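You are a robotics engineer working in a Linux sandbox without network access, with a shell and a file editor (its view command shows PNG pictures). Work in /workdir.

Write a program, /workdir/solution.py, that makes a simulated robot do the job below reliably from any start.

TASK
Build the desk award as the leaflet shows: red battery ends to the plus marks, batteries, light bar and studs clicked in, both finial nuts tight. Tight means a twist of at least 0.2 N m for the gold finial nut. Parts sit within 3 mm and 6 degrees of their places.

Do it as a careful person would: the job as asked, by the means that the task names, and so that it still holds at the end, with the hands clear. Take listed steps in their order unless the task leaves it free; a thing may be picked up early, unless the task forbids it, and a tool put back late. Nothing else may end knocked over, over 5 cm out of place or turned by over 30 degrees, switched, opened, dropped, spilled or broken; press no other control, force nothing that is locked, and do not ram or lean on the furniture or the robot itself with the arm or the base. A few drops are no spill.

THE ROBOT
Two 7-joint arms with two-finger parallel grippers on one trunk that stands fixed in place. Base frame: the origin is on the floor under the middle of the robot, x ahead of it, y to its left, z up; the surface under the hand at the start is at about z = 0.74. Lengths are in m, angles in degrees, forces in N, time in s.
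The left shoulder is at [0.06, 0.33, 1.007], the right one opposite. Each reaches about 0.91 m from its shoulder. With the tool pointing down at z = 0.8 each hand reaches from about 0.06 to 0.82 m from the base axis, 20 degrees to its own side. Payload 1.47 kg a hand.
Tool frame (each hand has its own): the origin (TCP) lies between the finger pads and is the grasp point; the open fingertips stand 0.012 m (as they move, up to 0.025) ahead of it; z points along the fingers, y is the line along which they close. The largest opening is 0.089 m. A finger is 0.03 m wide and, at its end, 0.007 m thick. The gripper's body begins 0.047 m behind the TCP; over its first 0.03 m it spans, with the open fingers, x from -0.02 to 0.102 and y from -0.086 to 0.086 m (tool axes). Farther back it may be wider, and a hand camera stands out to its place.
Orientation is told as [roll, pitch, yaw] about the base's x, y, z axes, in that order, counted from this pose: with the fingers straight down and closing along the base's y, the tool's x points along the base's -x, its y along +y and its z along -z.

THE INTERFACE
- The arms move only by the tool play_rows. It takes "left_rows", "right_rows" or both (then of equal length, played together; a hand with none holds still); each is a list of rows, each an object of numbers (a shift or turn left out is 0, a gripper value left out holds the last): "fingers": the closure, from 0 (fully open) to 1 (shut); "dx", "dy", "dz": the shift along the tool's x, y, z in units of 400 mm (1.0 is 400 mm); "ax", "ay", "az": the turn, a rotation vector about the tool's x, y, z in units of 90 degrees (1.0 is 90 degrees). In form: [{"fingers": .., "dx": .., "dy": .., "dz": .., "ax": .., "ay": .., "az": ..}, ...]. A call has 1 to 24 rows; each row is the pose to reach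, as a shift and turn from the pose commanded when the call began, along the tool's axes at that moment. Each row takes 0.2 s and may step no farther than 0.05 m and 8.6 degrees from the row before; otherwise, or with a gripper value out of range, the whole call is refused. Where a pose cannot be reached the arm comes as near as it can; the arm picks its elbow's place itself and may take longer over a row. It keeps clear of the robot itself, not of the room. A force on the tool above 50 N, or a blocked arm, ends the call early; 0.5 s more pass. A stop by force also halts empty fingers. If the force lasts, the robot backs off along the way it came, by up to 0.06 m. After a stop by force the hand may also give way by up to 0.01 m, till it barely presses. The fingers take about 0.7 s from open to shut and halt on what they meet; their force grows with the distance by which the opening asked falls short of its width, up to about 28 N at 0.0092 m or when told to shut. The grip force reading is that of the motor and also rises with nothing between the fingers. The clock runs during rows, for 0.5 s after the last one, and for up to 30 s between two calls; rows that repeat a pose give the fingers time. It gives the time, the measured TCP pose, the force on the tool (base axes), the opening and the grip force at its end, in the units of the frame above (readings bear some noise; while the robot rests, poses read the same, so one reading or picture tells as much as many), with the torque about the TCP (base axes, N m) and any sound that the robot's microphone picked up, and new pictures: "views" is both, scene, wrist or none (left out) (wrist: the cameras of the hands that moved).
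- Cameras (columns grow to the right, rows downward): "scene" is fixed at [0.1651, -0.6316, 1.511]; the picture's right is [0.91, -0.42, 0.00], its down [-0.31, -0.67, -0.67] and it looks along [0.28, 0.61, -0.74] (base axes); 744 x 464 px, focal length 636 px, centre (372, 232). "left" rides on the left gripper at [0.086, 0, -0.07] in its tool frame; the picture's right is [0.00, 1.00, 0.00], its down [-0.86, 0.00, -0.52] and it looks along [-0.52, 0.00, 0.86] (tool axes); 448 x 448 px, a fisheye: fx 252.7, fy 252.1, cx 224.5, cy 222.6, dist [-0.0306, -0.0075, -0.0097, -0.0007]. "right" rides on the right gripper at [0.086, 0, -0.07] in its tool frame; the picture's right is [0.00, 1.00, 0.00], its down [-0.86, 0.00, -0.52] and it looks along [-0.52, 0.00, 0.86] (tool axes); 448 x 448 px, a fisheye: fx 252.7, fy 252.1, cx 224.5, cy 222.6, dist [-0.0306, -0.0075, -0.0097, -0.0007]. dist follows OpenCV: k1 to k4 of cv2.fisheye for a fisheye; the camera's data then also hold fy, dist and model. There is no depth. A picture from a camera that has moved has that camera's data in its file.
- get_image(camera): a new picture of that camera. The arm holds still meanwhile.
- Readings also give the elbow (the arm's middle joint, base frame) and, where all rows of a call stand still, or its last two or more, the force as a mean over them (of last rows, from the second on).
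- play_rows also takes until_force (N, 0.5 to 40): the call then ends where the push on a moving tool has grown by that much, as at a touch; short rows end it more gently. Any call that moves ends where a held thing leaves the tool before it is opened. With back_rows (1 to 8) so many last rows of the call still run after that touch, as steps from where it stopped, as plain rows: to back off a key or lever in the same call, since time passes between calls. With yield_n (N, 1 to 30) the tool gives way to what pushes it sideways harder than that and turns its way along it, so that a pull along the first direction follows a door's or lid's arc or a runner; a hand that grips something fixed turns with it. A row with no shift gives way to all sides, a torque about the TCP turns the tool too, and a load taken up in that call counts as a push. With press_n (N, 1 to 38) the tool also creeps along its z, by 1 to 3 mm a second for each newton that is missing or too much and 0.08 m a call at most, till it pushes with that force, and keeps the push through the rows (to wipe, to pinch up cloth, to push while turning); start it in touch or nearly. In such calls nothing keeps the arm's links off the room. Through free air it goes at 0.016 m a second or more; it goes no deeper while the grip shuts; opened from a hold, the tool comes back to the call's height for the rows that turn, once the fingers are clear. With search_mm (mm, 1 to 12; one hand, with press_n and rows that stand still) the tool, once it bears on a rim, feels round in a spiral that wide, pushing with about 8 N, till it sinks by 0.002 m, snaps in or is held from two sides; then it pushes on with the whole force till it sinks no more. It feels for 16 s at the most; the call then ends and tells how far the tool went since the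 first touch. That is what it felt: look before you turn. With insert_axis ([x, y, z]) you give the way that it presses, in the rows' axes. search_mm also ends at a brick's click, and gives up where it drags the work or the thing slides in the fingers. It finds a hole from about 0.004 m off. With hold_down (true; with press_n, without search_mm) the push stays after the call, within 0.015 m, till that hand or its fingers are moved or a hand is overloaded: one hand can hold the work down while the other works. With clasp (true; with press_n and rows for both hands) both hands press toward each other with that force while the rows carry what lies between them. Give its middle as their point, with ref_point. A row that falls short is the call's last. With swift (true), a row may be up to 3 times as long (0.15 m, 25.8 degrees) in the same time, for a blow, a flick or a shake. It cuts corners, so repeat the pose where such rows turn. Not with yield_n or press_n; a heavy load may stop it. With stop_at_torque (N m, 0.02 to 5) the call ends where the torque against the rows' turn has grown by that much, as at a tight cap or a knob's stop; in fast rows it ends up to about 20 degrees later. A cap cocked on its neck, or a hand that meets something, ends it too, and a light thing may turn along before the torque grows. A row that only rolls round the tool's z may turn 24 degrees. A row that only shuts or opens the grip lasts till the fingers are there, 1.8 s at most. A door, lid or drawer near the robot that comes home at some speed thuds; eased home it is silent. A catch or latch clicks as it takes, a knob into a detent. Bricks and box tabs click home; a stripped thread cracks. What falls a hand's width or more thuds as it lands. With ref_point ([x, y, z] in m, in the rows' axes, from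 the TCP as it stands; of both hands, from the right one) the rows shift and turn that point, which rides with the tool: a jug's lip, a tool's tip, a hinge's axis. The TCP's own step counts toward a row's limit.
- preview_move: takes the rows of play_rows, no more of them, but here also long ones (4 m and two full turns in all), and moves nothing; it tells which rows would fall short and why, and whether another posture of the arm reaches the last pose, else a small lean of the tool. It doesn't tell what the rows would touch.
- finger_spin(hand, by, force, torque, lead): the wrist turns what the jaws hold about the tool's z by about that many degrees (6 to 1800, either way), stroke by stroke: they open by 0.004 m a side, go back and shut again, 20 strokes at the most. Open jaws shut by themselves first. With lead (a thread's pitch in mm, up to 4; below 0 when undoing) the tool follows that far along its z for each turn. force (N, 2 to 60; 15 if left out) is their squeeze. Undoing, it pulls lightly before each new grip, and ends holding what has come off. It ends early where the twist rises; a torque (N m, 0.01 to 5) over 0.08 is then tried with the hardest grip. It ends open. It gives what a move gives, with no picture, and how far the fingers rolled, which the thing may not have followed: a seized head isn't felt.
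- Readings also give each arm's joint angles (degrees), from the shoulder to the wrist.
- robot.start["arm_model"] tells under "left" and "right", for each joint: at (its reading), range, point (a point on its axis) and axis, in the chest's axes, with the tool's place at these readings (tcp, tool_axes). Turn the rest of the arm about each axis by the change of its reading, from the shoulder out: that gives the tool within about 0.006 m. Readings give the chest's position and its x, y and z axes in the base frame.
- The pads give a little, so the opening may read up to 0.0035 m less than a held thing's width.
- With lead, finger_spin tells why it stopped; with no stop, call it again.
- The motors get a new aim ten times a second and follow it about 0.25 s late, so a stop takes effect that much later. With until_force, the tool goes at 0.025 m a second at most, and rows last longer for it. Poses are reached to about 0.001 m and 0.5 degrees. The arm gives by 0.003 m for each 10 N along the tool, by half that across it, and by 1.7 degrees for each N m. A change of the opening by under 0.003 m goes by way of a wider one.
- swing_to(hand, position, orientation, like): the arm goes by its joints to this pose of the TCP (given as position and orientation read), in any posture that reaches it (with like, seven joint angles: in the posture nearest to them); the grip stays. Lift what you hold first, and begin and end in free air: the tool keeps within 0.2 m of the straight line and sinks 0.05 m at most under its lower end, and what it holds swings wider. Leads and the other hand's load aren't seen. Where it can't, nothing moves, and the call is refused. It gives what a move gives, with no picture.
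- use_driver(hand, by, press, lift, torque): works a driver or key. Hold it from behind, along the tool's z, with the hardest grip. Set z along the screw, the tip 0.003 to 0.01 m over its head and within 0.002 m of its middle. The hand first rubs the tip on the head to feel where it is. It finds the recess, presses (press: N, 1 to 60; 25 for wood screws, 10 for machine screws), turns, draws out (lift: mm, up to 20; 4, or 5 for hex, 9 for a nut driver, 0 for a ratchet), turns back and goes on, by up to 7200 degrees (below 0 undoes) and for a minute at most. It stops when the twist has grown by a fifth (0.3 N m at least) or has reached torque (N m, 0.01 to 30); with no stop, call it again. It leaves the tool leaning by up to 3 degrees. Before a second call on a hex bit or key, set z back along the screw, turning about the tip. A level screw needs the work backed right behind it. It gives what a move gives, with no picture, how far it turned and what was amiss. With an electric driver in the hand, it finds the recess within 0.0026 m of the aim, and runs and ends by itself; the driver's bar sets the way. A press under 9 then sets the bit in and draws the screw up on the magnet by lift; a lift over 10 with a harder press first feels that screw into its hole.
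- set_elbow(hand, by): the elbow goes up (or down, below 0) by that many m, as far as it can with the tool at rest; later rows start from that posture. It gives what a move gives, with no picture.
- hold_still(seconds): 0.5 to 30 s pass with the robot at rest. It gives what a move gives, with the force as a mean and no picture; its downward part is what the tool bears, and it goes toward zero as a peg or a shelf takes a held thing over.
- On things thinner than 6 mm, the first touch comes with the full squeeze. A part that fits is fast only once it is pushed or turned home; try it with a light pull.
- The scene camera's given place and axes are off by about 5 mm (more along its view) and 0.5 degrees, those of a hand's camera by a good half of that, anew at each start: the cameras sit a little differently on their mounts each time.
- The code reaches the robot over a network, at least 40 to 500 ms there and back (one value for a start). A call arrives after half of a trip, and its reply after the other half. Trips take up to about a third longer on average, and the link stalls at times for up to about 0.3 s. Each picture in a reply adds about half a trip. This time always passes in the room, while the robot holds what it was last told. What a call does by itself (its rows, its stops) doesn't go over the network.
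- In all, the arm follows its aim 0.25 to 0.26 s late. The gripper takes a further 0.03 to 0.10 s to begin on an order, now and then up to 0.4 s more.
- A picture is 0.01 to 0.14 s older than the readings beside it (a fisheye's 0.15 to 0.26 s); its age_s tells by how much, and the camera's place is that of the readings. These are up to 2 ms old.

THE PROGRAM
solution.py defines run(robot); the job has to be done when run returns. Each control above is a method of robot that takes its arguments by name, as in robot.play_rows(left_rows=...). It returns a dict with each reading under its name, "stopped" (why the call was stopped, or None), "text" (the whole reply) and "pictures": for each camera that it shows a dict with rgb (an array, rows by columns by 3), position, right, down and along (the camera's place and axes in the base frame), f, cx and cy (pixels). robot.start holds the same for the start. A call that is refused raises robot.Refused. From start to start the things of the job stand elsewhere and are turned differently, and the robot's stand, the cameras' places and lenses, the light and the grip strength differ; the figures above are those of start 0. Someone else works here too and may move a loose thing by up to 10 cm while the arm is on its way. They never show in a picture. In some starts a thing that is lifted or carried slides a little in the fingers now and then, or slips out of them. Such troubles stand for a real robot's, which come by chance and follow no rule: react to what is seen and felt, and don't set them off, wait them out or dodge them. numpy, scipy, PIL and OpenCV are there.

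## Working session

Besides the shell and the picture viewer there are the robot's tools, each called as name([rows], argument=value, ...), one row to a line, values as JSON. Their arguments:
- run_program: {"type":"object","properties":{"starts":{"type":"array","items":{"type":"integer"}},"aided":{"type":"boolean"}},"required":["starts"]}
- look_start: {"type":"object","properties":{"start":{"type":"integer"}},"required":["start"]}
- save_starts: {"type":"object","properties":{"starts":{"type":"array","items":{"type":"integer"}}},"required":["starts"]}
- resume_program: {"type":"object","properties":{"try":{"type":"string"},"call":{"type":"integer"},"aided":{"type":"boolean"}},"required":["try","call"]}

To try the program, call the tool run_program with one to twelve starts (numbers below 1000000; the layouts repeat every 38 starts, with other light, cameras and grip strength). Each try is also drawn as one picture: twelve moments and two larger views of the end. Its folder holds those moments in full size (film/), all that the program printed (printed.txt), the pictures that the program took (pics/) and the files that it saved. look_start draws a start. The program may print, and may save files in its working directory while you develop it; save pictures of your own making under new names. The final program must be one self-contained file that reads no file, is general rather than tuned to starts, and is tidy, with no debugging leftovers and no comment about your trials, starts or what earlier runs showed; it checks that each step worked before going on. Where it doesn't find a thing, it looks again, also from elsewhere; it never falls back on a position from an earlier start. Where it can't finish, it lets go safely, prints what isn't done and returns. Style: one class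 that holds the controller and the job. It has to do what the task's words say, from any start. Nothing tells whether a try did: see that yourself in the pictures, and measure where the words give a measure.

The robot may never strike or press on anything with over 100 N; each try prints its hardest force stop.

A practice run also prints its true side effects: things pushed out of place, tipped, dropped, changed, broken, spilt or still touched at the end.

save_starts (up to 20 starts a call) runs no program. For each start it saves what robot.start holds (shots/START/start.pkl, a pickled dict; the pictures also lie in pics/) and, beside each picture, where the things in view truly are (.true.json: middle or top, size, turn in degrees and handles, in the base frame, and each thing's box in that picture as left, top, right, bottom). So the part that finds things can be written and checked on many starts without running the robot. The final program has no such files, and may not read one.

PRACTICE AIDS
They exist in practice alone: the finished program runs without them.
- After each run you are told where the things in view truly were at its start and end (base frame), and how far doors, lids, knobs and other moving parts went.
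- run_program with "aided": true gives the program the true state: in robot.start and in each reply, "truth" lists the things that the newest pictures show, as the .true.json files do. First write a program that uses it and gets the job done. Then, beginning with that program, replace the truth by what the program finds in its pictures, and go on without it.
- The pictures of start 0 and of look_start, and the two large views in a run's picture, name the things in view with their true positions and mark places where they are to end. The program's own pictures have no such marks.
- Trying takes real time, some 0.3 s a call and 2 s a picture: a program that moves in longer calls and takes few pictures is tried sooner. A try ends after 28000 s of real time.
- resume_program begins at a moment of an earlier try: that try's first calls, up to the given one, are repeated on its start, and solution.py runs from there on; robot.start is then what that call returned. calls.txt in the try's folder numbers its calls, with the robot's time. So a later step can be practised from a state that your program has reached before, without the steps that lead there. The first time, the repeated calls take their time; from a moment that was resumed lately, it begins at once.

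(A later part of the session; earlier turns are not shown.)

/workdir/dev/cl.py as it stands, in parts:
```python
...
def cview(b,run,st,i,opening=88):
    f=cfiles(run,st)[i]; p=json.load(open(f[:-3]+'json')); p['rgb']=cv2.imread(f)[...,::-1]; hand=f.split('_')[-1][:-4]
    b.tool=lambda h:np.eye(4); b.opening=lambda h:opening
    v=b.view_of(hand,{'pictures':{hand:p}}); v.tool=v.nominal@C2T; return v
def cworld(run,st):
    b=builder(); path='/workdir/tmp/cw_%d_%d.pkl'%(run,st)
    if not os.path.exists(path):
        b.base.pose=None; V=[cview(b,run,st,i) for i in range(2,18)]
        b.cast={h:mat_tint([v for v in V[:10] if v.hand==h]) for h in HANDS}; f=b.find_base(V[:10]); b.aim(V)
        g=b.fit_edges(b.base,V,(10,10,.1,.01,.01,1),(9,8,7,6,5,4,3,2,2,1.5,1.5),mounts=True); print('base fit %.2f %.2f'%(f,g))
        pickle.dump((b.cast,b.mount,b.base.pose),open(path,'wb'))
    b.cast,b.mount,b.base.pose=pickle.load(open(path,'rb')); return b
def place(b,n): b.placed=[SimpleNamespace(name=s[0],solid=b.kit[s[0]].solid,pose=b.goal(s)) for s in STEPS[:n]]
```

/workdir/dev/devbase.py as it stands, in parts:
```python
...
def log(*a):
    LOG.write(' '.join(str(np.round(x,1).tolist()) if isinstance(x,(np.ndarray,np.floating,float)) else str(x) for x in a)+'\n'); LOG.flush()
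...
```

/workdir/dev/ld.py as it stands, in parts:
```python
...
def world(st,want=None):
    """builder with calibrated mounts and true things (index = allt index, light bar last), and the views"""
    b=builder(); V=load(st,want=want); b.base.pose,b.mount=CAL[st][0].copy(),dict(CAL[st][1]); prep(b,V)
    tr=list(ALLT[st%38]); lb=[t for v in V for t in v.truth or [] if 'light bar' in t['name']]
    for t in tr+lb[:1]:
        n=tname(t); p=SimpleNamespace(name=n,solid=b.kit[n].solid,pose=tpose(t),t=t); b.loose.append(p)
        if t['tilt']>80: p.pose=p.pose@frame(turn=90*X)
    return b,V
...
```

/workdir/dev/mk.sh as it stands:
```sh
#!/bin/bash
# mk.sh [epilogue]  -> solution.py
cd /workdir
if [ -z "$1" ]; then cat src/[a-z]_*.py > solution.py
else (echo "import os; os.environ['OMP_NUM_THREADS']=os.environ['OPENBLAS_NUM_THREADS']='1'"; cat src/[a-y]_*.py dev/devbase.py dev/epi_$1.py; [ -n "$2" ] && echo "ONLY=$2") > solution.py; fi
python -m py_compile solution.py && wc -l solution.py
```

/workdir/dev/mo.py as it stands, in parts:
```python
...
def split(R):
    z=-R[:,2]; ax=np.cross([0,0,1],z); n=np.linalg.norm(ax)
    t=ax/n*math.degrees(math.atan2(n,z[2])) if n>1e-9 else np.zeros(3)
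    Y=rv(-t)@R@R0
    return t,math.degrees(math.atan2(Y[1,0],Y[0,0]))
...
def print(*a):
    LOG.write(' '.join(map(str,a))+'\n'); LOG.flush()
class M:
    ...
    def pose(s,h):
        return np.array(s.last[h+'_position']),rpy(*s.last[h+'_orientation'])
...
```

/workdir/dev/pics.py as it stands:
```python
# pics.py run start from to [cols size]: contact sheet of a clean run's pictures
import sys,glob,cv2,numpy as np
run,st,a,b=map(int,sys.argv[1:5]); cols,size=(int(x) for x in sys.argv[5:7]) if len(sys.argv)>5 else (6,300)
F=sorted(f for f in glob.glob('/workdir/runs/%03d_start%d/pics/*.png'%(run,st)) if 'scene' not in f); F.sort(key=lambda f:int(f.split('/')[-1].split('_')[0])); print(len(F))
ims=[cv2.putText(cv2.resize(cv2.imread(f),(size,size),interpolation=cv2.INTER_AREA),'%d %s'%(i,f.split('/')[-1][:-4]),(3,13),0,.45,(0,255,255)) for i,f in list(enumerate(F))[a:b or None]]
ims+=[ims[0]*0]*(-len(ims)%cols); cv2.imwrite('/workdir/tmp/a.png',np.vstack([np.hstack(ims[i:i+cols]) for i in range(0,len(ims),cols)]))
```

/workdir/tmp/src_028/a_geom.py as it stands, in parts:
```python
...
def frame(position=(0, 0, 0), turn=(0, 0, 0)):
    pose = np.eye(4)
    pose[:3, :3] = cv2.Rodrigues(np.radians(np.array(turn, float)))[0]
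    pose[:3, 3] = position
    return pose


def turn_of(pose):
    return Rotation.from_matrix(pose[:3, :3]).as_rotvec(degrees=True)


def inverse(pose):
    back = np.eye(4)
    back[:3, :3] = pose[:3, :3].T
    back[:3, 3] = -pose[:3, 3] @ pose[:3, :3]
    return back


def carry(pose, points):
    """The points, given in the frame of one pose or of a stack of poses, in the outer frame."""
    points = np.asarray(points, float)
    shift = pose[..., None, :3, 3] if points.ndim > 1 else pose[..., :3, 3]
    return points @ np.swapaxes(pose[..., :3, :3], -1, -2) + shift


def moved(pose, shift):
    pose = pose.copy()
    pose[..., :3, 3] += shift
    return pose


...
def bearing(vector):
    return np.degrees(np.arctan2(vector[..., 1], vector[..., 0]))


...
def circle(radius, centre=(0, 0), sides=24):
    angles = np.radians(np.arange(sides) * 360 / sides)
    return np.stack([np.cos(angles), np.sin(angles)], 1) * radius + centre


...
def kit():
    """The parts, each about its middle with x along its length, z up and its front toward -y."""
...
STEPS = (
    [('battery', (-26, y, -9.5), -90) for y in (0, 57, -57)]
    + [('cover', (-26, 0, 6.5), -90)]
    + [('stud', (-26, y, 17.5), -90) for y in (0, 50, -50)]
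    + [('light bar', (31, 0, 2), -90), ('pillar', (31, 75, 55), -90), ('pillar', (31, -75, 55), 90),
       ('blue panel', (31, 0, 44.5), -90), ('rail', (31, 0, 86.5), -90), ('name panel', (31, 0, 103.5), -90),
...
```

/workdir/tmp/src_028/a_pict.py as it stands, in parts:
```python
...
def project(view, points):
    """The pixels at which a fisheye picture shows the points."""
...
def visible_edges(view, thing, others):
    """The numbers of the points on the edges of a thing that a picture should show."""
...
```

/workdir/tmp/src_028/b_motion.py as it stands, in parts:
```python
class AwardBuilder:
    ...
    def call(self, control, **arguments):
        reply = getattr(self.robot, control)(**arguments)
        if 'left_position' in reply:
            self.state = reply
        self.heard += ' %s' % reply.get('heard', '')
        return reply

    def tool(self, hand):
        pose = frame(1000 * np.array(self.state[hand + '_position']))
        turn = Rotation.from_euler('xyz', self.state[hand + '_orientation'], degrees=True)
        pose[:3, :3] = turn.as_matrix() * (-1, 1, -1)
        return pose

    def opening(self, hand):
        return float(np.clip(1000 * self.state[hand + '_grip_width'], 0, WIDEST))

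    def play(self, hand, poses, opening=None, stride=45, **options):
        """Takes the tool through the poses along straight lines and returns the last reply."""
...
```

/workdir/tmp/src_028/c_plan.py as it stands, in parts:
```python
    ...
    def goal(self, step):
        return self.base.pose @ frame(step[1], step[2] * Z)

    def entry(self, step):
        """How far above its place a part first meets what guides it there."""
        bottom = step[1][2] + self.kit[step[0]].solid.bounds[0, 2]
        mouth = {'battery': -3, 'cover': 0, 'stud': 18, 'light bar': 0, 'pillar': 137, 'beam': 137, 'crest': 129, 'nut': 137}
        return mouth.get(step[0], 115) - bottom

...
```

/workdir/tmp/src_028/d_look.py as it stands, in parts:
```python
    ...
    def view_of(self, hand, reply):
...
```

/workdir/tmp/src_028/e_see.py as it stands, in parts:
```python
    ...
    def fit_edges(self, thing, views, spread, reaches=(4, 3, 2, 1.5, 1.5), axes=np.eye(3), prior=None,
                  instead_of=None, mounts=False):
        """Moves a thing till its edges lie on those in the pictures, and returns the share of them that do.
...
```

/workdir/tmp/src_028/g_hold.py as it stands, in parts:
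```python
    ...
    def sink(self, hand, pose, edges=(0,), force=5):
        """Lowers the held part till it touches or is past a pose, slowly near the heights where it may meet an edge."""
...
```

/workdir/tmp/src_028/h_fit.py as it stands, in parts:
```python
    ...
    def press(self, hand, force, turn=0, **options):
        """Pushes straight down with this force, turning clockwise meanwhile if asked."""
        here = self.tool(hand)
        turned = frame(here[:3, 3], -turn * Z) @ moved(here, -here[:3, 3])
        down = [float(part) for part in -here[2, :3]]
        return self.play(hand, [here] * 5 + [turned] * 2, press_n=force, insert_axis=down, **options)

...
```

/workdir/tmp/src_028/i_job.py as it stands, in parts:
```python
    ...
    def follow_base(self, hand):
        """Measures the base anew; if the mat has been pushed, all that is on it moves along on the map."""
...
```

View /workdir/tmp/a.png

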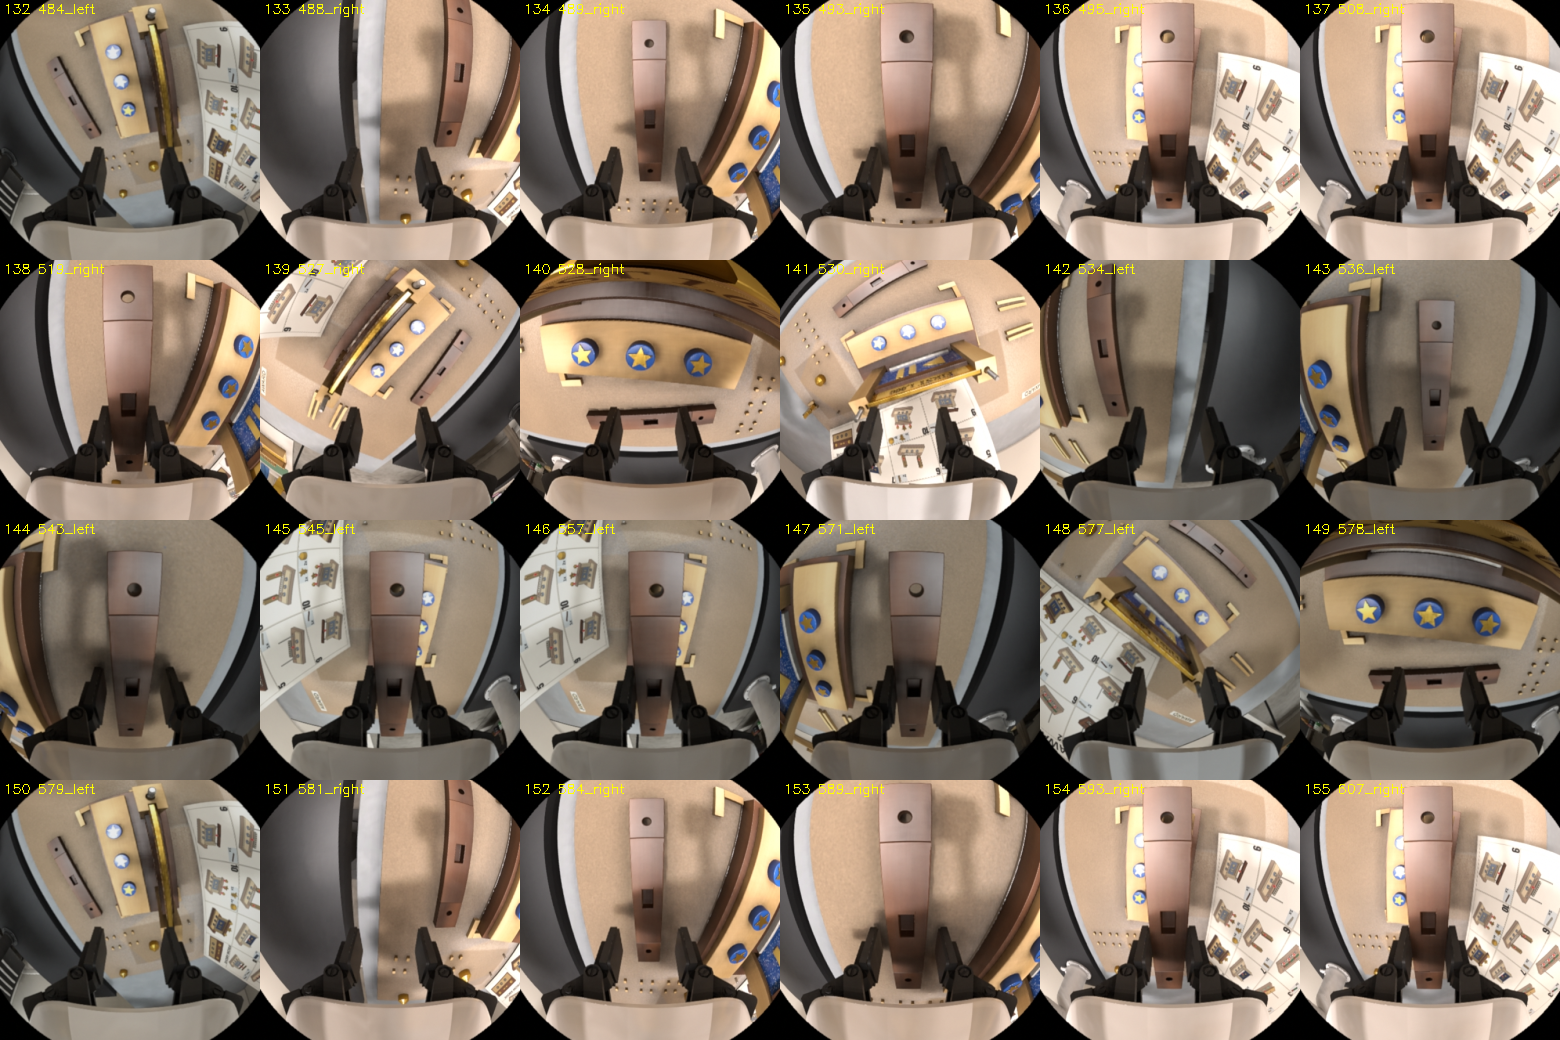

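```bash
cd /workdir && python dev/pics.py 28 338 114 132 6 260
```

```text
380
```

View /workdir/tmp/a.png

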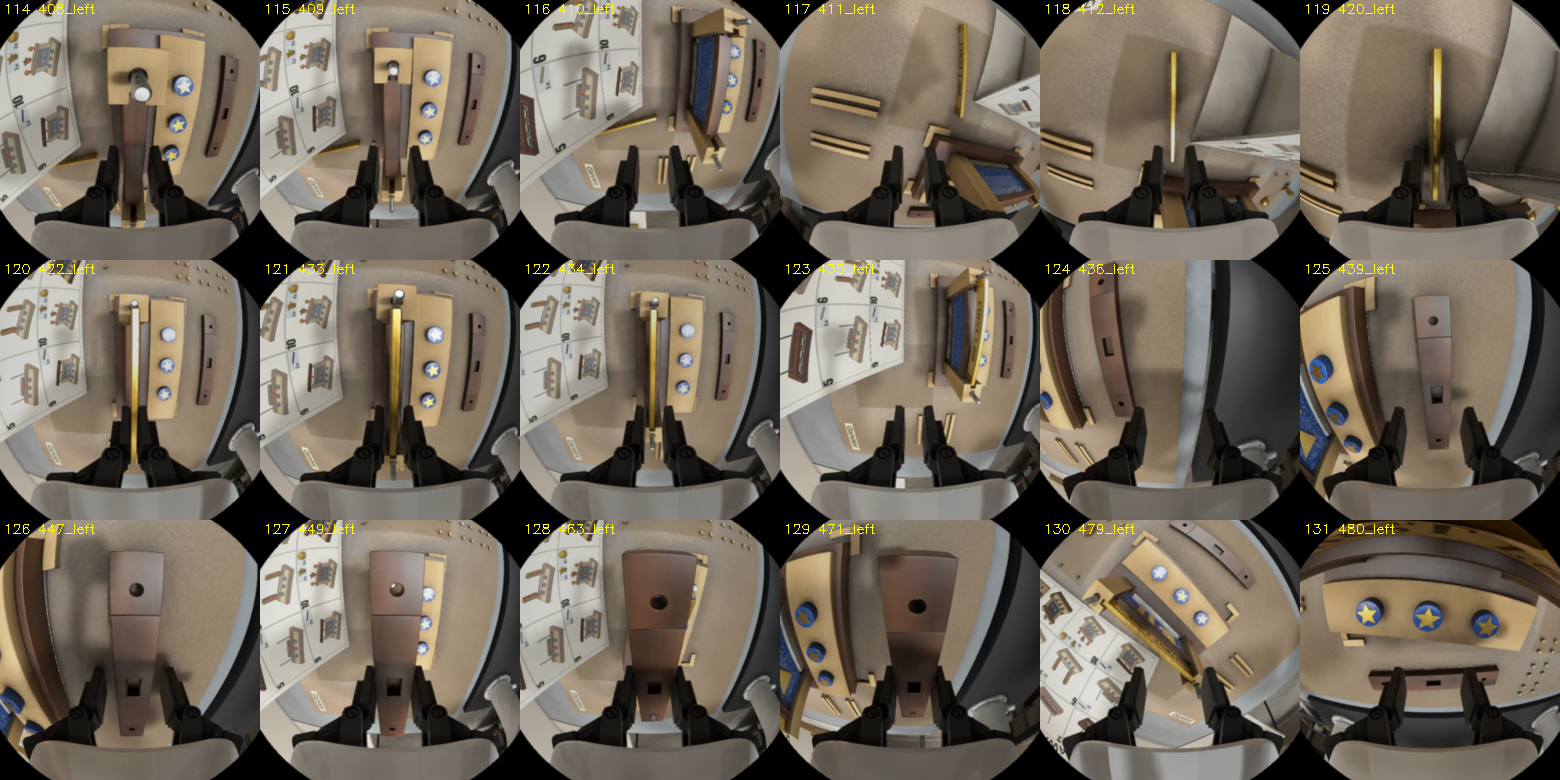

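```bash
cd /workdir && sed -n 447,472p runs/028_start338/calls.txt | tr '\n' ';'; ls runs/028_start338/film; python - <<'E'
import cv2,numpy as np,glob
d='/workdir/runs/028_start338/'
a=[cv2.resize(cv2.imread(d+'pics/%s_left.png'%n),(600,600)) for n in ('447','449','463')]
F=sorted(glob.glob(d+'film/*.png'))
b=[cv2.resize(cv2.imread(f)[20:320,220:520],(600,600)) for f in (F[6],F[7],F[8])]
cv2.imwrite('/workdir/tmp/a.png',np.vstack([np.hstack(a),np.hstack(b)]))
E
```

```text
447 1049.0 s play_rows;448 1050.2 s play_rows;449 1051.5 s play_rows;450 1068.9 s play_rows;451 1070.1 s play_rows;452 1087.5 s play_rows;453 1088.8 s play_rows;454 1106.2 s play_rows;455 1107.5 s play_rows;456 1108.7 s play_rows;457 1110.3 s play_rows;458 1111.6 s play_rows;459 1112.5 s play_rows;460 1113.9 s play_rows;461 1115.2 s play_rows;462 1132.6 s play_rows;463 1133.9 s play_rows;464 1140.6 s play_rows;465 1141.7 s play_rows;466 1143.3 s play_rows;467 1146.6 s play_rows;468 1150.0 s play_rows;469 1151.0 s play_rows;470 1153.0 s play_rows;471 1154.8 s play_rows;472 1156.8 s play_rows;00_0s.png
01_57s.png
02_194s.png
03_303s.png
04_473s.png
05_727s.png
06_1133s.png
07_1415s.png
08_1753s.png
09_2169s.png
10_2960s.png
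11_3309s.png
```

View /workdir/tmp/a.png

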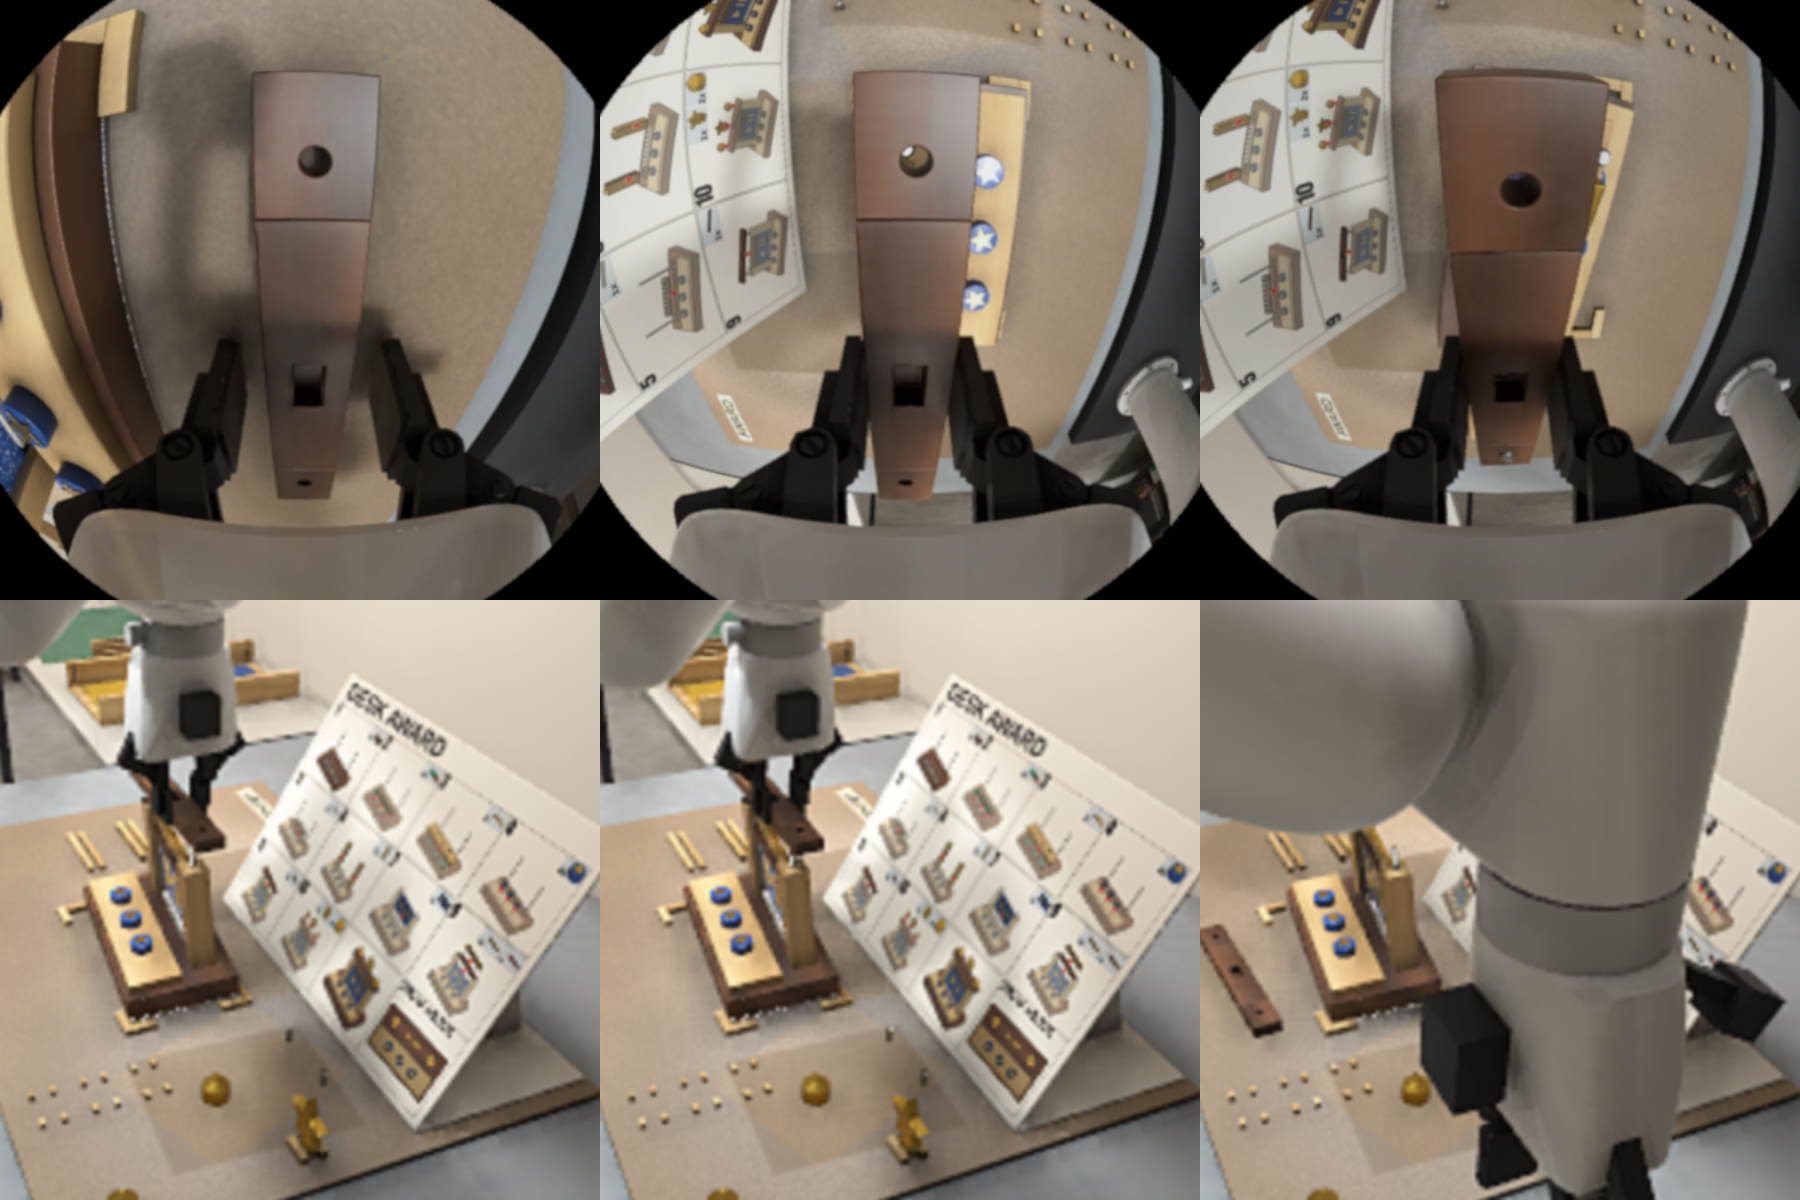

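```bash
cd /workdir && for d in runs/02[2-5]_start*; do [ -f $d/log.txt ] && awk -v d=${d#runs/} '/^STEP beam/{f=1;printf "%s: ",d;next} /^STEP/{if(f)print "";f=0} f&&/plan/{printf "%s ",$2} f&&/sink|press|SETBACK|>>/{gsub(/^ +/,"");sub(/ c[0-9]+$/,"");printf "%s | ",substr($0,1,75)}' $d/log.txt; done | cut -c1-420
```

```text
022_start190: left sink [-0.1,0.5,4.4] F [0.0,2.0,1.0] | >> 412  row 7 (left hand): it sank and bears again, or is held from two sid | press 10 {'search_mm': 3} [2.4,0.6,0.3] F [-5.0,2.0,1.0] M [-0.07,0.06] | sink [2.2,0.6,0.4] F [-6.0,1.0,3.0] | 
022_start198: right sink [0.8,-0.4,3.9] F [-0.0,-1.0,-1.0] | >> 342 row 7 (right hand): it sank and bears again, or is held from two sid | press 10 {'search_mm': 3} [0.3,0.6,-0.0] F [-1.0,-0.0,0.0] M [-0.04,0.04] | sink [0.4,0.6,-0.0] F [-1.0,-0.0,1.0] | 
022_start200: left sink [1.0,-0.3,8.8] F [-1.0,0.0,0.0] | >> 418  row 7 (left hand): it sank and bears again, or is held from two sid | press 10 {'search_mm': 3} [1.0,-0.5,4.5] F [-6.0,1.0,1.0] M [-0.08,0.07] | sink [1.0,-0.5,4.5] F [-4.0,1.0,2.0] | 
022_start202: left sink [0.7,-0.1,0.0] F [0.0,-0.0,0.0] | 
022_start203: left sink [-1.4,-0.9,4.3] F [1.0,0.0,1.0] | >> 366  row 7 (left hand): it sank and bears again, or is held from two sid | press 10 {'search_mm': 3} [-1.2,-0.6,-0.1] F [1.0,1.0,1.0] M [-0.01,0.0] | sink [-1.0,-0.7,-0.1] F [-1.0,0.0,4.0] | 
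022_start205: left sink [0.3,-0.0,0.2] F [0.0,0.0,0.0] | 
022_start206: right sink [-0.0,-0.2,4.5] F [-0.0,0.0,1.0] | press 10 {'search_mm': 3} [3.5,1.5,0.4] F [-8.0,-5.0,9.0] M [-0.05,0.31] | sink [2.0,1.4,-0.1] F [-6.0,-4.0,3.0] | 
022_start207: left sink [-0.5,0.1,3.9] F [0.0,0.0,1.0] | >> 445  row 7 (left hand): it sank and bears again, or is held from two sid | press 10 {'search_mm': 3} [0.1,0.3,-0.6] F [-3.0,1.0,3.0] M [0.0,0.07] | sink [0.1,0.3,-0.6] F [-2.0,1.0,2.0] | 
022_start210: right sink [0.5,0.1,4.6] F [0.0,-0.0,1.0] | >> 358 row 7 (right hand): it sank and bears again, or is held from two sid | press 10 {'search_mm': 3} [1.0,-1.8,-0.1] F [-1.0,0.0,2.0] M [-0.07,0.01] | sink [1.3,-1.8,-0.1] F [0.0,1.0,1.0] | 
022_start214: left sink [0.2,0.0,0.3] F [0.0,0.0,-0.0] | 
022_start215: left sink [-0.0,1.1,0.4] F [-0.0,0.0,2.0] | 
023_start229: right sink [0.8,0.1,23.3] F [-1.0,0.0,0.0] | >> 486 row 7 (right hand): it sank and bears again, or is held from two sid | press 10 {'search_mm': 3} [-0.4,0.3,0.7] F [0.0,0.0,1.0] M [-0.04,0.0] | sink [-0.3,0.3,0.7] F [-0.0,0.0,1.0] | 
023_start230: right sink [-0.4,-0.5,-0.1] F [0.0,-0.0,1.0] | 
023_start232: left sink [-0.5,0.5,0.4] F [0.0,0.0,1.0] | 
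023_start242: left sink [-0.2,0.0,4.0] F [1.0,0.0,-0.0] | press 10 {'search_mm': 3} [0.5,0.1,0.3] F [-1.0,1.0,7.0] M [-0.18,0.06] | sink [0.6,0.6,0.2] F [-0.0,-0.0,1.0] | 
023_start246: right sink [-0.4,0.3,0.2] F [0.0,1.0,0.0] | 
023_start249: left sink [0.2,-0.9,0.3] F [-0.0,0.0,0.0] | 
023_start254: left sink [0.6,0.1,2.9] F [-0.0,1.0,-1.0] | >> 371  row 7 (left hand): it sank and bears again, or is held from two sid | press 10 {'search_mm': 3} [-0.2,-1.0,-0.2] F [-1.0,1.0,-1.0] M [0.01,-0.01] | sink [-0.1,-1.1,-0.2] F [-0.0,1.0,-0.0] | 
023_start255: left sink [1.7,-0.0,4.9] F [0.0,0.0,0.0] | >> 370  row 7 (left hand): it sank and bears again, or is held from two sid | press 10 {'search_mm': 3} [2.0,0.3,0.8] F [-5.0,1.0,1.0] M [-0.07,-0.01] | sink [2.1,0.2,0.8] F [-4.0,1.0,2.0] | 
023_start257: left sink [0.3,-0.7,4.4] F [0.0,-0.0,0.0] | >> 368  row 7 (left hand): it sank and bears again, or is held from two sid | press 10 {'search_mm': 3} [0.2,-0.5,0.1] F [0.0,-0.0,2.0] M [0.01,0.02] | sink [0.3,-0.6,-0.0] F [-0.0,-0.0,1.0] | 
023_start259: right sink [0.3,-0.6,0.4] F [-0.0,0.0,1.0] | 
023_start260: right sink [0.9,-0.2,2.2] F [-0.0,-2.0,0.0] | >> 443 row 7 (right hand): it sank and bears again, or is held from two sid | press 10 {'search_mm': 3} [1.0,0.3,-0.7] F [-0.0,-2.0,-0.0] M [0.01,-0.03] | sink [1.1,0.4,-0.7] F [-3.0,-3.0,1.0] | 
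024_start266: left sink [-0.8,0.4,3.4] F [0.0,-0.0,0.0] | press 10 {'search_mm': 3} [0.3,-1.3,0.4] F [1.0,6.0,5.0] M [0.05,-0.09] | sink [0.3,-1.3,0.4] F [0.0,0.0,-0.0] | 
024_start269: left sink [-0.0,0.2,3.8] F [-1.0,0.0,0.0] | >> 440  row 7 (left hand): it sank and bears again, or is held from two sid | press 10 {'search_mm': 3} [0.5,1.0,0.1] F [-7.0,0.0,3.0] M [-0.04,0.03] | sink [0.3,1.0,-0.0] F [-6.0,-1.0,3.0] | 
024_start271: left sink [0.3,0.2,0.0] F [1.0,0.0,1.0] | 
024_start272: left sink [-0.3,-1.4,4.5] F [-1.0,0.0,2.0] | >> 388  row 7 (left hand): it sank and bears again, or is held from two sid | press 10 {'search_mm': 3} [0.5,-1.4,0.2] F [-7.0,3.0,3.0] M [-0.05,0.03] | sink [0.5,-1.5,0.2] F [-4.0,3.0,3.0] | 
024_start273: left sink [1.2,-1.5,23.5] F [0.0,0.0,0.0] | >> 669  row 7 (left hand): it sank and bears again, or is held from two sid | press 10 {'search_mm': 3} [1.6,1.7,0.2] F [-0.0,-0.0,1.0] M [0.0,-0.01] | sink [1.6,1.6,0.2] F [-0.0,0.0,0.0] | 
024_start274: right sink [0.3,-1.1,0.5] F [-1.0,-0.0,1.0] | 
024_start275: right sink [0.4,0.6,4.6] F [0.0,-1.0,-0.0] | >> 351 row 7 (right hand): it sank and bears again, or is held from two sid | press 10 {'search_mm': 3} [-0.1,-1.9,-0.1] F [2.0,1.0,-0.0] M [-0.03,0.0] | sink [0.0,-1.9,-0.2] F [1.0,0.0,0.0] | 
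024_start294: left sink [-0.4,-1.3,4.1] F [-0.0,0.0,2.0] | >> 415  row 7 (left hand): it sank and bears again, or is held from two sid | press 10 {'search_mm': 3} [1.6,-0.9,-0.1] F [-4.0,0.0,2.0] M [0.02,0.05] | sink [1.6,-0.9,-0.1] F [-4.0,1.0,2.0] | 
024_start299: left sink [0.1,0.2,-0.0] F [-0.0,-0.0,0.0] | 
024_start301: left sink [0.2,0.1,3.7] F [-1.0,-1.0,-0.0] | >> 378  row 7 (left hand): it sank and bears again, or is held from two sid | press 10 {'search_mm': 3} [-2.1,0.8,0.2] F [1.0,0.0,-0.0] M [0.03,-0.01] | sink [-2.0,0.5,0.2] F [0.0,0.0,1.0] | 
024_start302: left sink [0.1,1.3,4.4] F [1.0,-0.0,1.0] | >> 370  row 7 (left hand): it sank and bears again, or is held from two sid | press 10 {'search_mm': 3} [2.2,-0.5,0.2] F [-6.0,1.0,3.0] M [-0.03,0.01] | sink [2.2,-0.5,0.2] F [-6.0,3.0,3.0] | 
025_start304: left SETBACK FORCED: left the tool t1645 c755 v173 | right sink [0.8,0.3,24.5] F [1.0,0.0,1.0] | >> 785 row 7 (right hand): it sank and bears again, or is held from two sid | press 10 {'search_mm': 3} [1.1,-2.2,1.4] F [0.0,-1.0,-0.0] M [-0.03,0.02] | sink [1.3,-1.4,1.4] F [-1.0,0.0,0.0] | 
025_start305: right SETBACK FORCED: left the tool t3298 c1234 v426 | left SETBACK the beam is not between the fingers t3364 c1260 v435 | right sink [-0.0,-0.1,2.0] F [0.0,-1.0,1.0] | >> 1291 row 7 (right hand): it sank and bears again, or is held from two si | press 10 {'search_mm': 3} [0.5,-1.3,1.7] F [1.0,0.0,0.0] M [-0.01,0.02] | sink [0.7,-0.8,1.8] F [0.0,0.0,2.0] | 
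025_start307: left >> 1738  thud | SETBACK FORCED: left the tool t3880 c1739 v636 | SETBACK no beam is to be seen t4059 c1808 v670 | SETBACK no beam is to be seen t4210 c1870 v698 | SETBACK no beam is to be seen t4362 c1932 v726 | SETBACK no beam is to be seen t4516 c1998 v754 | SETBACK no beam is to be seen t4666 c2060 v782 | SETBACK no beam is to be seen t4820 c2124 v810 | SETBACK no beam is to be seen t4974 c2188 
025_start313: left sink [-0.9,-0.7,5.1] F [-1.0,0.0,1.0] | >> 1571  row 7 (left hand): it sank and bears again, or is held from two si | press 10 {'search_mm': 3} [-0.9,1.0,2.6] F [-1.0,1.0,1.0] M [0.12,0.0] | sink [-0.9,1.0,2.6] F [1.0,-0.0,0.0] | >> 1574  row 7 (left hand): it sank and bears again, or is held from two si | press 10 {'search_mm': 4} [-0.7,-0.3,0.5] F [-6.0,2.0,1.0] M [-0.01,0.1] | sink [-0.6,-0.3,0.
025_start314: left SETBACK FORCED: left the tool t805 c359 v108 | right sink [1.0,0.2,-0.1] F [0.0,0.0,-0.0] | right sink [0.2,-0.4,0.2] F [1.0,1.0,0.0] | 
```

```bash
cd /workdir && python - <<'E'
import glob
for d in sorted(glob.glob('runs/02[68]_start*')):
    t=[(float(l.split()[1]),l.split()[3]) for l in open(d+'/calls.txt') if l.split()[0].isdigit()]
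    print(d[5:],'%d'%t[-1][0],[(i+1,int(t[i][0])) for i in range(1,len(t)) if 16.5<t[i][0]-t[i-1][0]<18.5 and t[i][1]=='play_rows'][:14])
E
```

```text
026_start316 1765 []
026_start317 1304 []
026_start318 1292 []
026_start319 1384 [(131, 318)]
026_start320 1398 [(158, 361), (294, 626), (430, 904)]
026_start321 1613 [(82, 265), (292, 757)]
026_start322 1394 []
026_start323 1331 [(316, 664), (399, 828)]
026_start324 1379 []
026_start325 1287 []
026_start326 1389 []
026_start327 1056 [(273, 605)]
028_start328 1477 [(257, 643)]
028_start329 1302 [(266, 614)]
028_start330 1409 [(89, 247), (92, 267), (398, 920)]
028_start331 1250 [(138, 326)]
028_start332 1525 [(84, 244)]
028_start333 1255 []
028_start334 1464 []
028_start335 1467 []
028_start336 1556 [(145, 394)]
028_start337 1237 [(108, 291)]
028_start338 3308 [(409, 943), (450, 1068), (452, 1087), (454, 1106), (462, 1132), (497, 1234), (499, 1253), (508, 1291), (510, 1309), (512, 1328), (542, 1414), (544, 1433), (546, 1452), (556, 1480)]
028_start339 1442 []
```

```bash
cd /workdir && cat > tmp/t8.py <<'E'
exec(open('/workdir/dev/cl.py').read())
b=cworld(28,338); place(b,13); b.loose=[]; print(b.base.pose[:3,3].round(1),bearing(b.base.pose[:3,0]).round(2),{h:m.round(2) for h,m in b.mount.items()})
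P=b.base.pose.copy()
def basefit(ids,op):
    V=[cview(b,28,338,i,op) for i in ids]; t=SimpleNamespace(solid=b.base.solid,pose=P.copy())
    f=b.fit_edges(t,V,(3,3,.1,.01,.01,1),(5,4,3,2,1.5),instead_of=b.base); print(ids,'base d',(t.pose-P)[:3,3].round(1),turn_of(t.pose@inverse(P)).round(1),'%.2f'%f)
basefit([114,115,116],25); basefit([121,122,123],15); basefit([127],30)
v=cview(b,28,338,127,30)
beam=SimpleNamespace(name='beam',solid=b.kit['beam'].solid,pose=moved(b.goal(STEPS[13]),36*Z))
f=b.fit_edges(beam,[v],(2,2,1,1,1,1),(6,5,4,3,2,1.5)); print('beam',(beam.pose-b.goal(STEPS[13]))[:3,3].round(1),turn_of(beam.pose@inverse(b.goal(STEPS[13]))).round(2),f)
print('in tool',(inverse(v.tool)@beam.pose).round(3)); print('tool',(inverse(P)@v.tool).round(3))
def draw(v,things,k=3):
    im=cv2.resize(v.rgb[...,::-1],None,fx=k,fy=k,interpolation=cv2.INTER_CUBIC)
    for t,c in things:
        pts=carry(t.pose,t.solid.edge[visible_edges(v,t,[x for x,_ in things if x is not t])]) if hasattr(t,'solid') else t
        for p in project(v,pts): cv2.circle(im,tuple(((p+.5)*k).astype(int)),1,c,-1)
    for p in project(v,carry(P,[(*q,137) for y in(-75,75) for q in circle(2.75,(31,y))])): cv2.circle(im,tuple(((p+.5)*k).astype(int)),1,(0,0,255),-1)
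    return im
ims=[draw(v,[(beam,(0,255,0)),(b.base,(255,0,0))])[100:1200,480:1030]]
for i in (121,122): ims.append(draw(cview(b,28,338,i,15),[(b.base,(255,0,0))]+[(p,(0,255,0)) for p in b.placed[8:]])[100:1200,480:980])
cv2.imwrite('/workdir/tmp/a.png',np.hstack(ims))
E
timeout 300 python tmp/t8.py
```

```text
base fit 0.79 0.77
[424.1  79.4 779. ] 0.08 {'left': array([-2.72, -1.32,  1.49, -0.31, -0.07, -0.34]), 'right': array([ 2.62,  0.82, -3.14,  0.15, -0.29, -0.01])}
[114, 115, 116] base d [-0.7 -0.8 -0. ] [-0. -0. -0.] 0.56
[121, 122, 123] base d [-0.9 -0.1  0. ] [-0.   0.   0.2] 0.57
[127] base d [ 1.3 -0.7  0. ] [-0.   0.  -0.1] 0.25
beam [-2.4  0.4 36. ] [-0.31 -0.02 -0.45] 0.7332945982969223
in tool [[ 1.0000e+00  1.0000e-03 -0.0000e+00 -1.1800e-01]
 [ 1.0000e-03 -1.0000e+00 -0.0000e+00  1.0980e+00]
 [-0.0000e+00  0.0000e+00 -1.0000e+00  2.0862e+01]
 [ 0.0000e+00  0.0000e+00  0.0000e+00  1.0000e+00]]
tool [[-6.00000e-03 -1.00000e+00  0.00000e+00  2.96430e+01]
 [-1.00000e+00  6.00000e-03 -5.00000e-03  3.91000e-01]
 [ 5.00000e-03 -0.00000e+00 -1.00000e+00  1.78898e+02]
 [ 0.00000e+00  0.00000e+00  0.00000e+00  1.00000e+00]]
```

View /workdir/tmp/a.png

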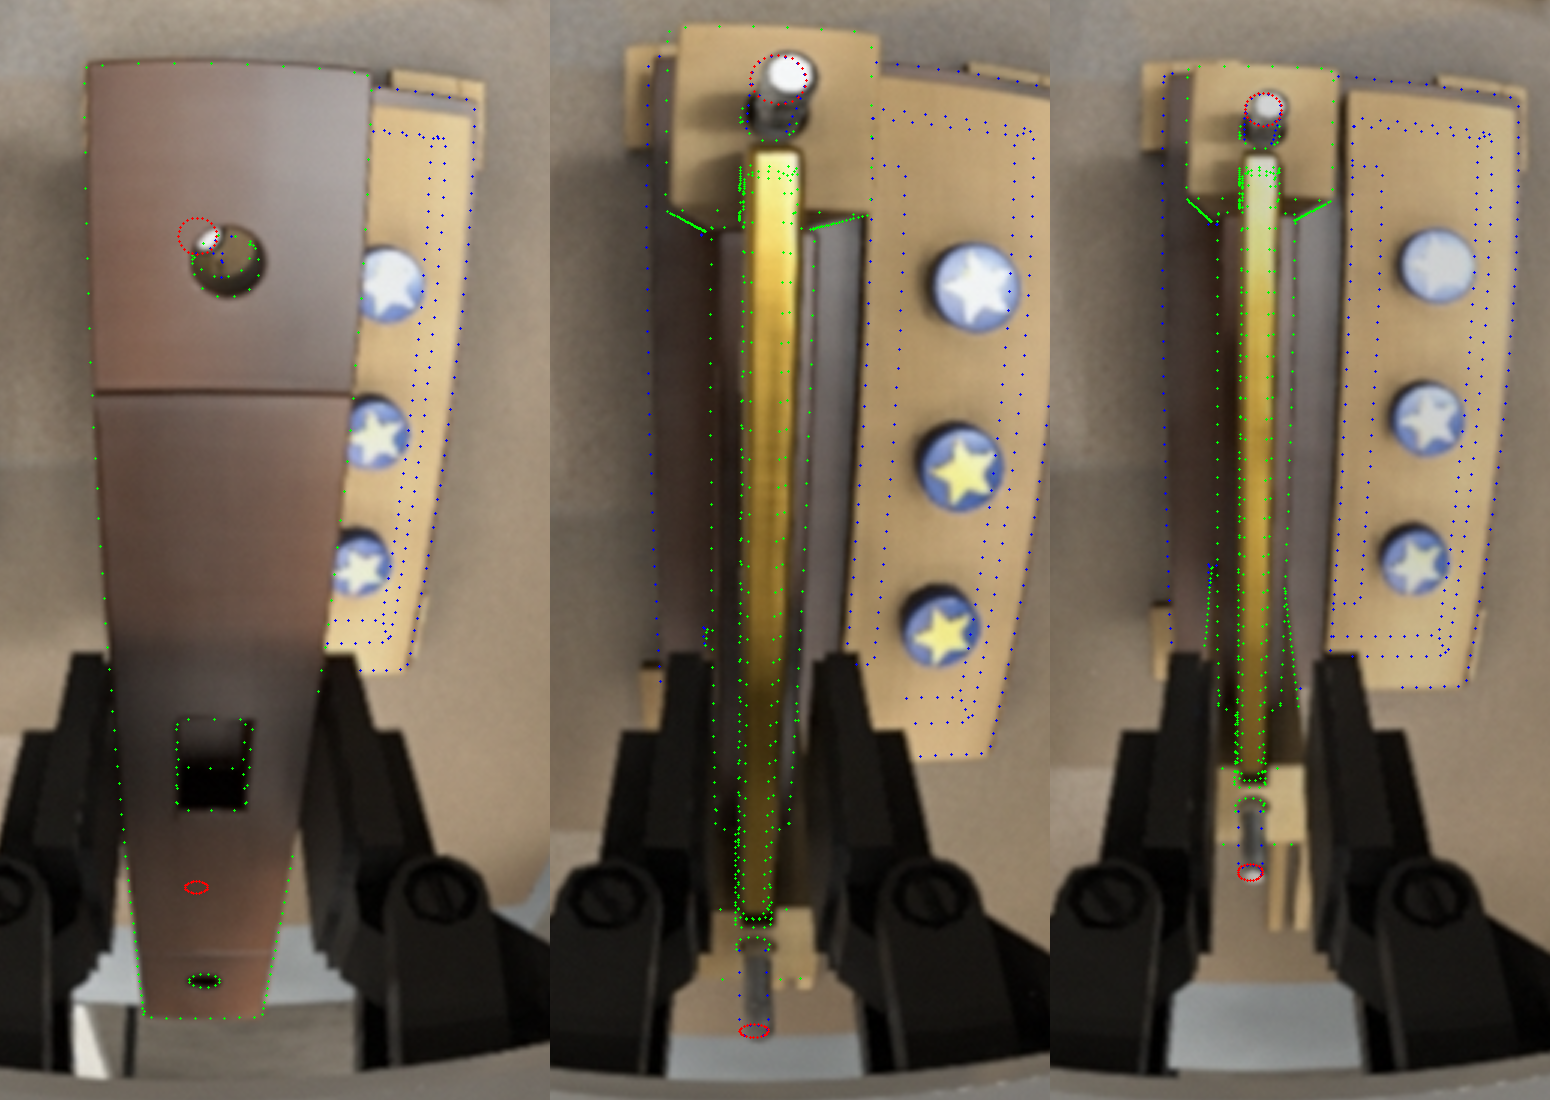

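```bash
cd /workdir && cat > tmp/t9.py <<'E'
exec(open('/workdir/dev/cl.py').read())
b=cworld(28,338); place(b,13)
mk=lambda n,p:(n,frame(p,-90*Z))
w=dict(n=0,mount=b.mount,cast=b.cast,base=b.base.pose,loose=[mk('crest',(450,-250,780)),mk('nut',(280,-254,763)),mk('nut',(404,-157,763))],placed=[(p.name,p.pose) for p in b.placed],held={})
pickle.dump(w,open('/workdir/runs/028_start338/world.pkl','wb'))
E
timeout 100 python tmp/t9.py; cat > dev/exp_beam.py <<'E'
def experiment(b):
    h='left'; step=STEPS[13]; seat=b.goal(step); entry=b.entry(step)
    beam=SimpleNamespace(name='beam',solid=b.kit['beam'].solid,width=30,grip=frame((-0.1,0,20.9),180*X),pose=seat)
    b.held[h]=beam; b.seat_=seat
    def rep(t):
        p=b.tool(h)@beam.grip
        v=b.view_of(h,b.call('get_image',camera=h)) if t[0]!='-' else None
        T=[(x['name'][-12:],R(1000*np.array(x['centre'])),x['yaw'],x['tilt']) for x in (b.truth or []) if 'beam' in x['name'] or 'pillar' in x['name'] or 'name' in x['name']]
        log(t,R((p-seat)[:3,3]),R(turn_of(p@inverse(seat)),2),'F',R(b.state[h+'_wrist_force']),'M',R(b.state[h+'_wrist_torque'],2),'w%.1f'%b.opening(h),T)
    rep('start')
    for k in (3,4,5):
        r=b.press(h,10,search_mm=k); log(r['stopped']); rep('search')
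        b.sink(h,seat,(0,entry)); rep('sunk')
    for k in range(6):
        b.play(h,[moved(b.tool(h),5*Z)]*2); rep('lift')
E
dev/mk.sh job "None;RES=(28,338,0);EXP='beam'"; cat dev/truth.py | head -20
```

```text
2082 solution.py
NAMES={'battery cell':'battery','cover':'cover','stud':'stud','light':'light bar','pillar':'pillar','play':'blue panel','rail':'rail','name':'name panel','beam':'beam','crest':'crest','nut':'nut'}
def tname(t):
    for k,v in NAMES.items():
        if k in t['name']: return v
def tpose(t): return frame(1000*np.array(t['centre']),t['yaw']*Z)
def tbase(tr):
    p=max([t for t in tr if 'pillar' in t['name']],key=lambda t:t['centre'][1])['centre']
    return frame((round((p[0]*1000-80)/25)*25,round((p[1]*1000+190)/10)*10,779))
```

```bash
cd /workdir && cat dev/t_fb2.py; cat > tmp/t10.py <<'E'
exec(open('/workdir/dev/cl.py').read())
for ids in ((130,131,132),(139,140,141),(148,149,150)):
    b=cworld(28,338); place(b,13); b.loose=[]; P=b.base.pose.copy()
    V=[cview(b,28,338,i,40) for i in ids]; b.base_views=lambda h:V
    def sc():
        return [round(float(b.fit_edges(SimpleNamespace(solid=t.solid,pose=t.pose),V,[.2]*6,(1.5,),instead_of=t)),2) for t in [b.base]+b.placed]
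    s0=sc(); b.follow_base('left'); print(ids,(b.base.pose-P)[:3,3].round(1),turn_of(b.base.pose@inverse(P)).round(1),s0,sc(),flush=True)
E
(timeout 500 python tmp/t10.py > tmp/t10.txt 2>&1 &)
```

```text
exec(open('/workdir/dev/ld.py').read())
run=int(sys.argv[2])
for st in eval(sys.argv[1]):
    b,_=moment(run,st,17); V=list(_RUN.values())[0][0]; row=[]; first=b.base.pose.copy()
    ks=[i for i in range(18,len(V)-3) if V[i]['tag']=='base' and V[i-1]['tag']!='base'][:7]
    for k in ks:
        b,_=moment(run,st,k); c=[t for i in range(k,k+3) for t in V[i]['truth'] or [] if tname(t)=='cover']
        d=(1000*np.array(c[0]['centre'])-carry(first,(-26,0,6.5)))[:2].round() if c and any(p.name=='cover' for p in b.placed) else None
        ch=first@inverse(b.base.pose)
        for th in b.placed+[b.base]: th.pose=ch@th.pose
        views=[getview(b,i) for i in range(k,k+3) if V[i]['tag']=='base']
        b.base_views=lambda h:views; b.follow_base('left')
        e=length(carry(b.base.pose-first,b.base.solid.corners)).max()
        row.append('-' if e<.1 and (d is None or length(d)<2.5) else 'v%d:%s/%.1f true%s'%(k,(b.base.pose-first)[:2,3].round(1).tolist(),bearing(b.base.pose[:3,0]),d))
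    print(st,*row,flush=True)
```

resume_program(try="028_start338", call=449, aided=true)

```text
start 338: the program ran to its end; ended at 1117 s after 23 calls; force stops 0; side effects: award top is still touched; picture: runs/029_start338/film.png
truly, at the start (base frame, m): maple battery cover middle [0.27, 0.33, 0.76], turned -90.0 degrees; grooved maple pillar middle [0.505, -0.11, 0.809], turned -90.0 degrees; grooved maple pillar middle [0.505, -0.18, 0.809], turned 90.0 degrees; blue play panel middle [0.499, 0.33, 0.784], turned -90.0 degrees; walnut middle rail middle [0.367, 0.416, 0.755], turned 110.0 degrees; gold name panel middle [0.585, 0.189, 0.759], turned 17.0 degrees; walnut top beam middle [0.303, 0.08, 0.756], turned -90.0 degrees; gold star crest middle [0.45, -0.25, 0.78], turned -90.0 degrees; green battery cell middle [0.407, -0.348, 0.747], turned -11.0 degrees; green battery cell middle [0.542, -0.333, 0.747], turned 170.0 degrees; green battery cell middle [0.359, -0.328, 0.747], turned 152.0 degrees; blue star stud middle [0.203, -0.176, 0.745], turned 146.0 degrees; blue star stud middle [0.247, -0.032, 0.754], turned -16.0 degrees; blue star stud middle [0.27, -0.116, 0.754], turned -112.0 degrees; gold finial nut middle [0.28, -0.254, 0.763], turned -89.0 degrees; gold finial nut middle [0.404, -0.157, 0.763], turned 138.0 degrees
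truly, at the end (base frame, m): maple battery cover middle [0.409, 0.085, 0.788], turned -97.0 degrees; grooved maple pillar middle [0.469, 0.152, 0.841], turned -96.0 degrees; grooved maple pillar middle [0.452, 0.003, 0.841], turned 84.0 degrees; blue play panel middle [0.46, 0.078, 0.831], turned -96.0 degrees; walnut middle rail middle [0.457, 0.079, 0.873], turned 84.0 degrees; gold name panel middle [0.456, 0.079, 0.889], turned -96.0 degrees; walnut top beam middle [0.455, 0.082, 0.931], turned -90.0 degrees; gold star crest middle [0.45, -0.25, 0.78], turned -90.0 degrees; blue star stud middle [0.413, 0.134, 0.799], turned -161.0 degrees; blue star stud middle [0.408, 0.085, 0.799], turned -25.0 degrees; blue star stud middle [0.402, 0.035, 0.799], turned -168.0 degrees; gold finial nut middle [0.28, -0.254, 0.763], turned -89.0 degrees; gold finial nut middle [0.404, -0.157, 0.763], turned 138.0 degrees; white light bar middle [0.465, 0.078, 0.789], turned -96.0 degrees; walnut award plinth middle [0.43, 0.082, 0.838], turned -96.0 degrees; award work board middle [0.48, 0.08, 0.752], turned -90.0 degrees
```

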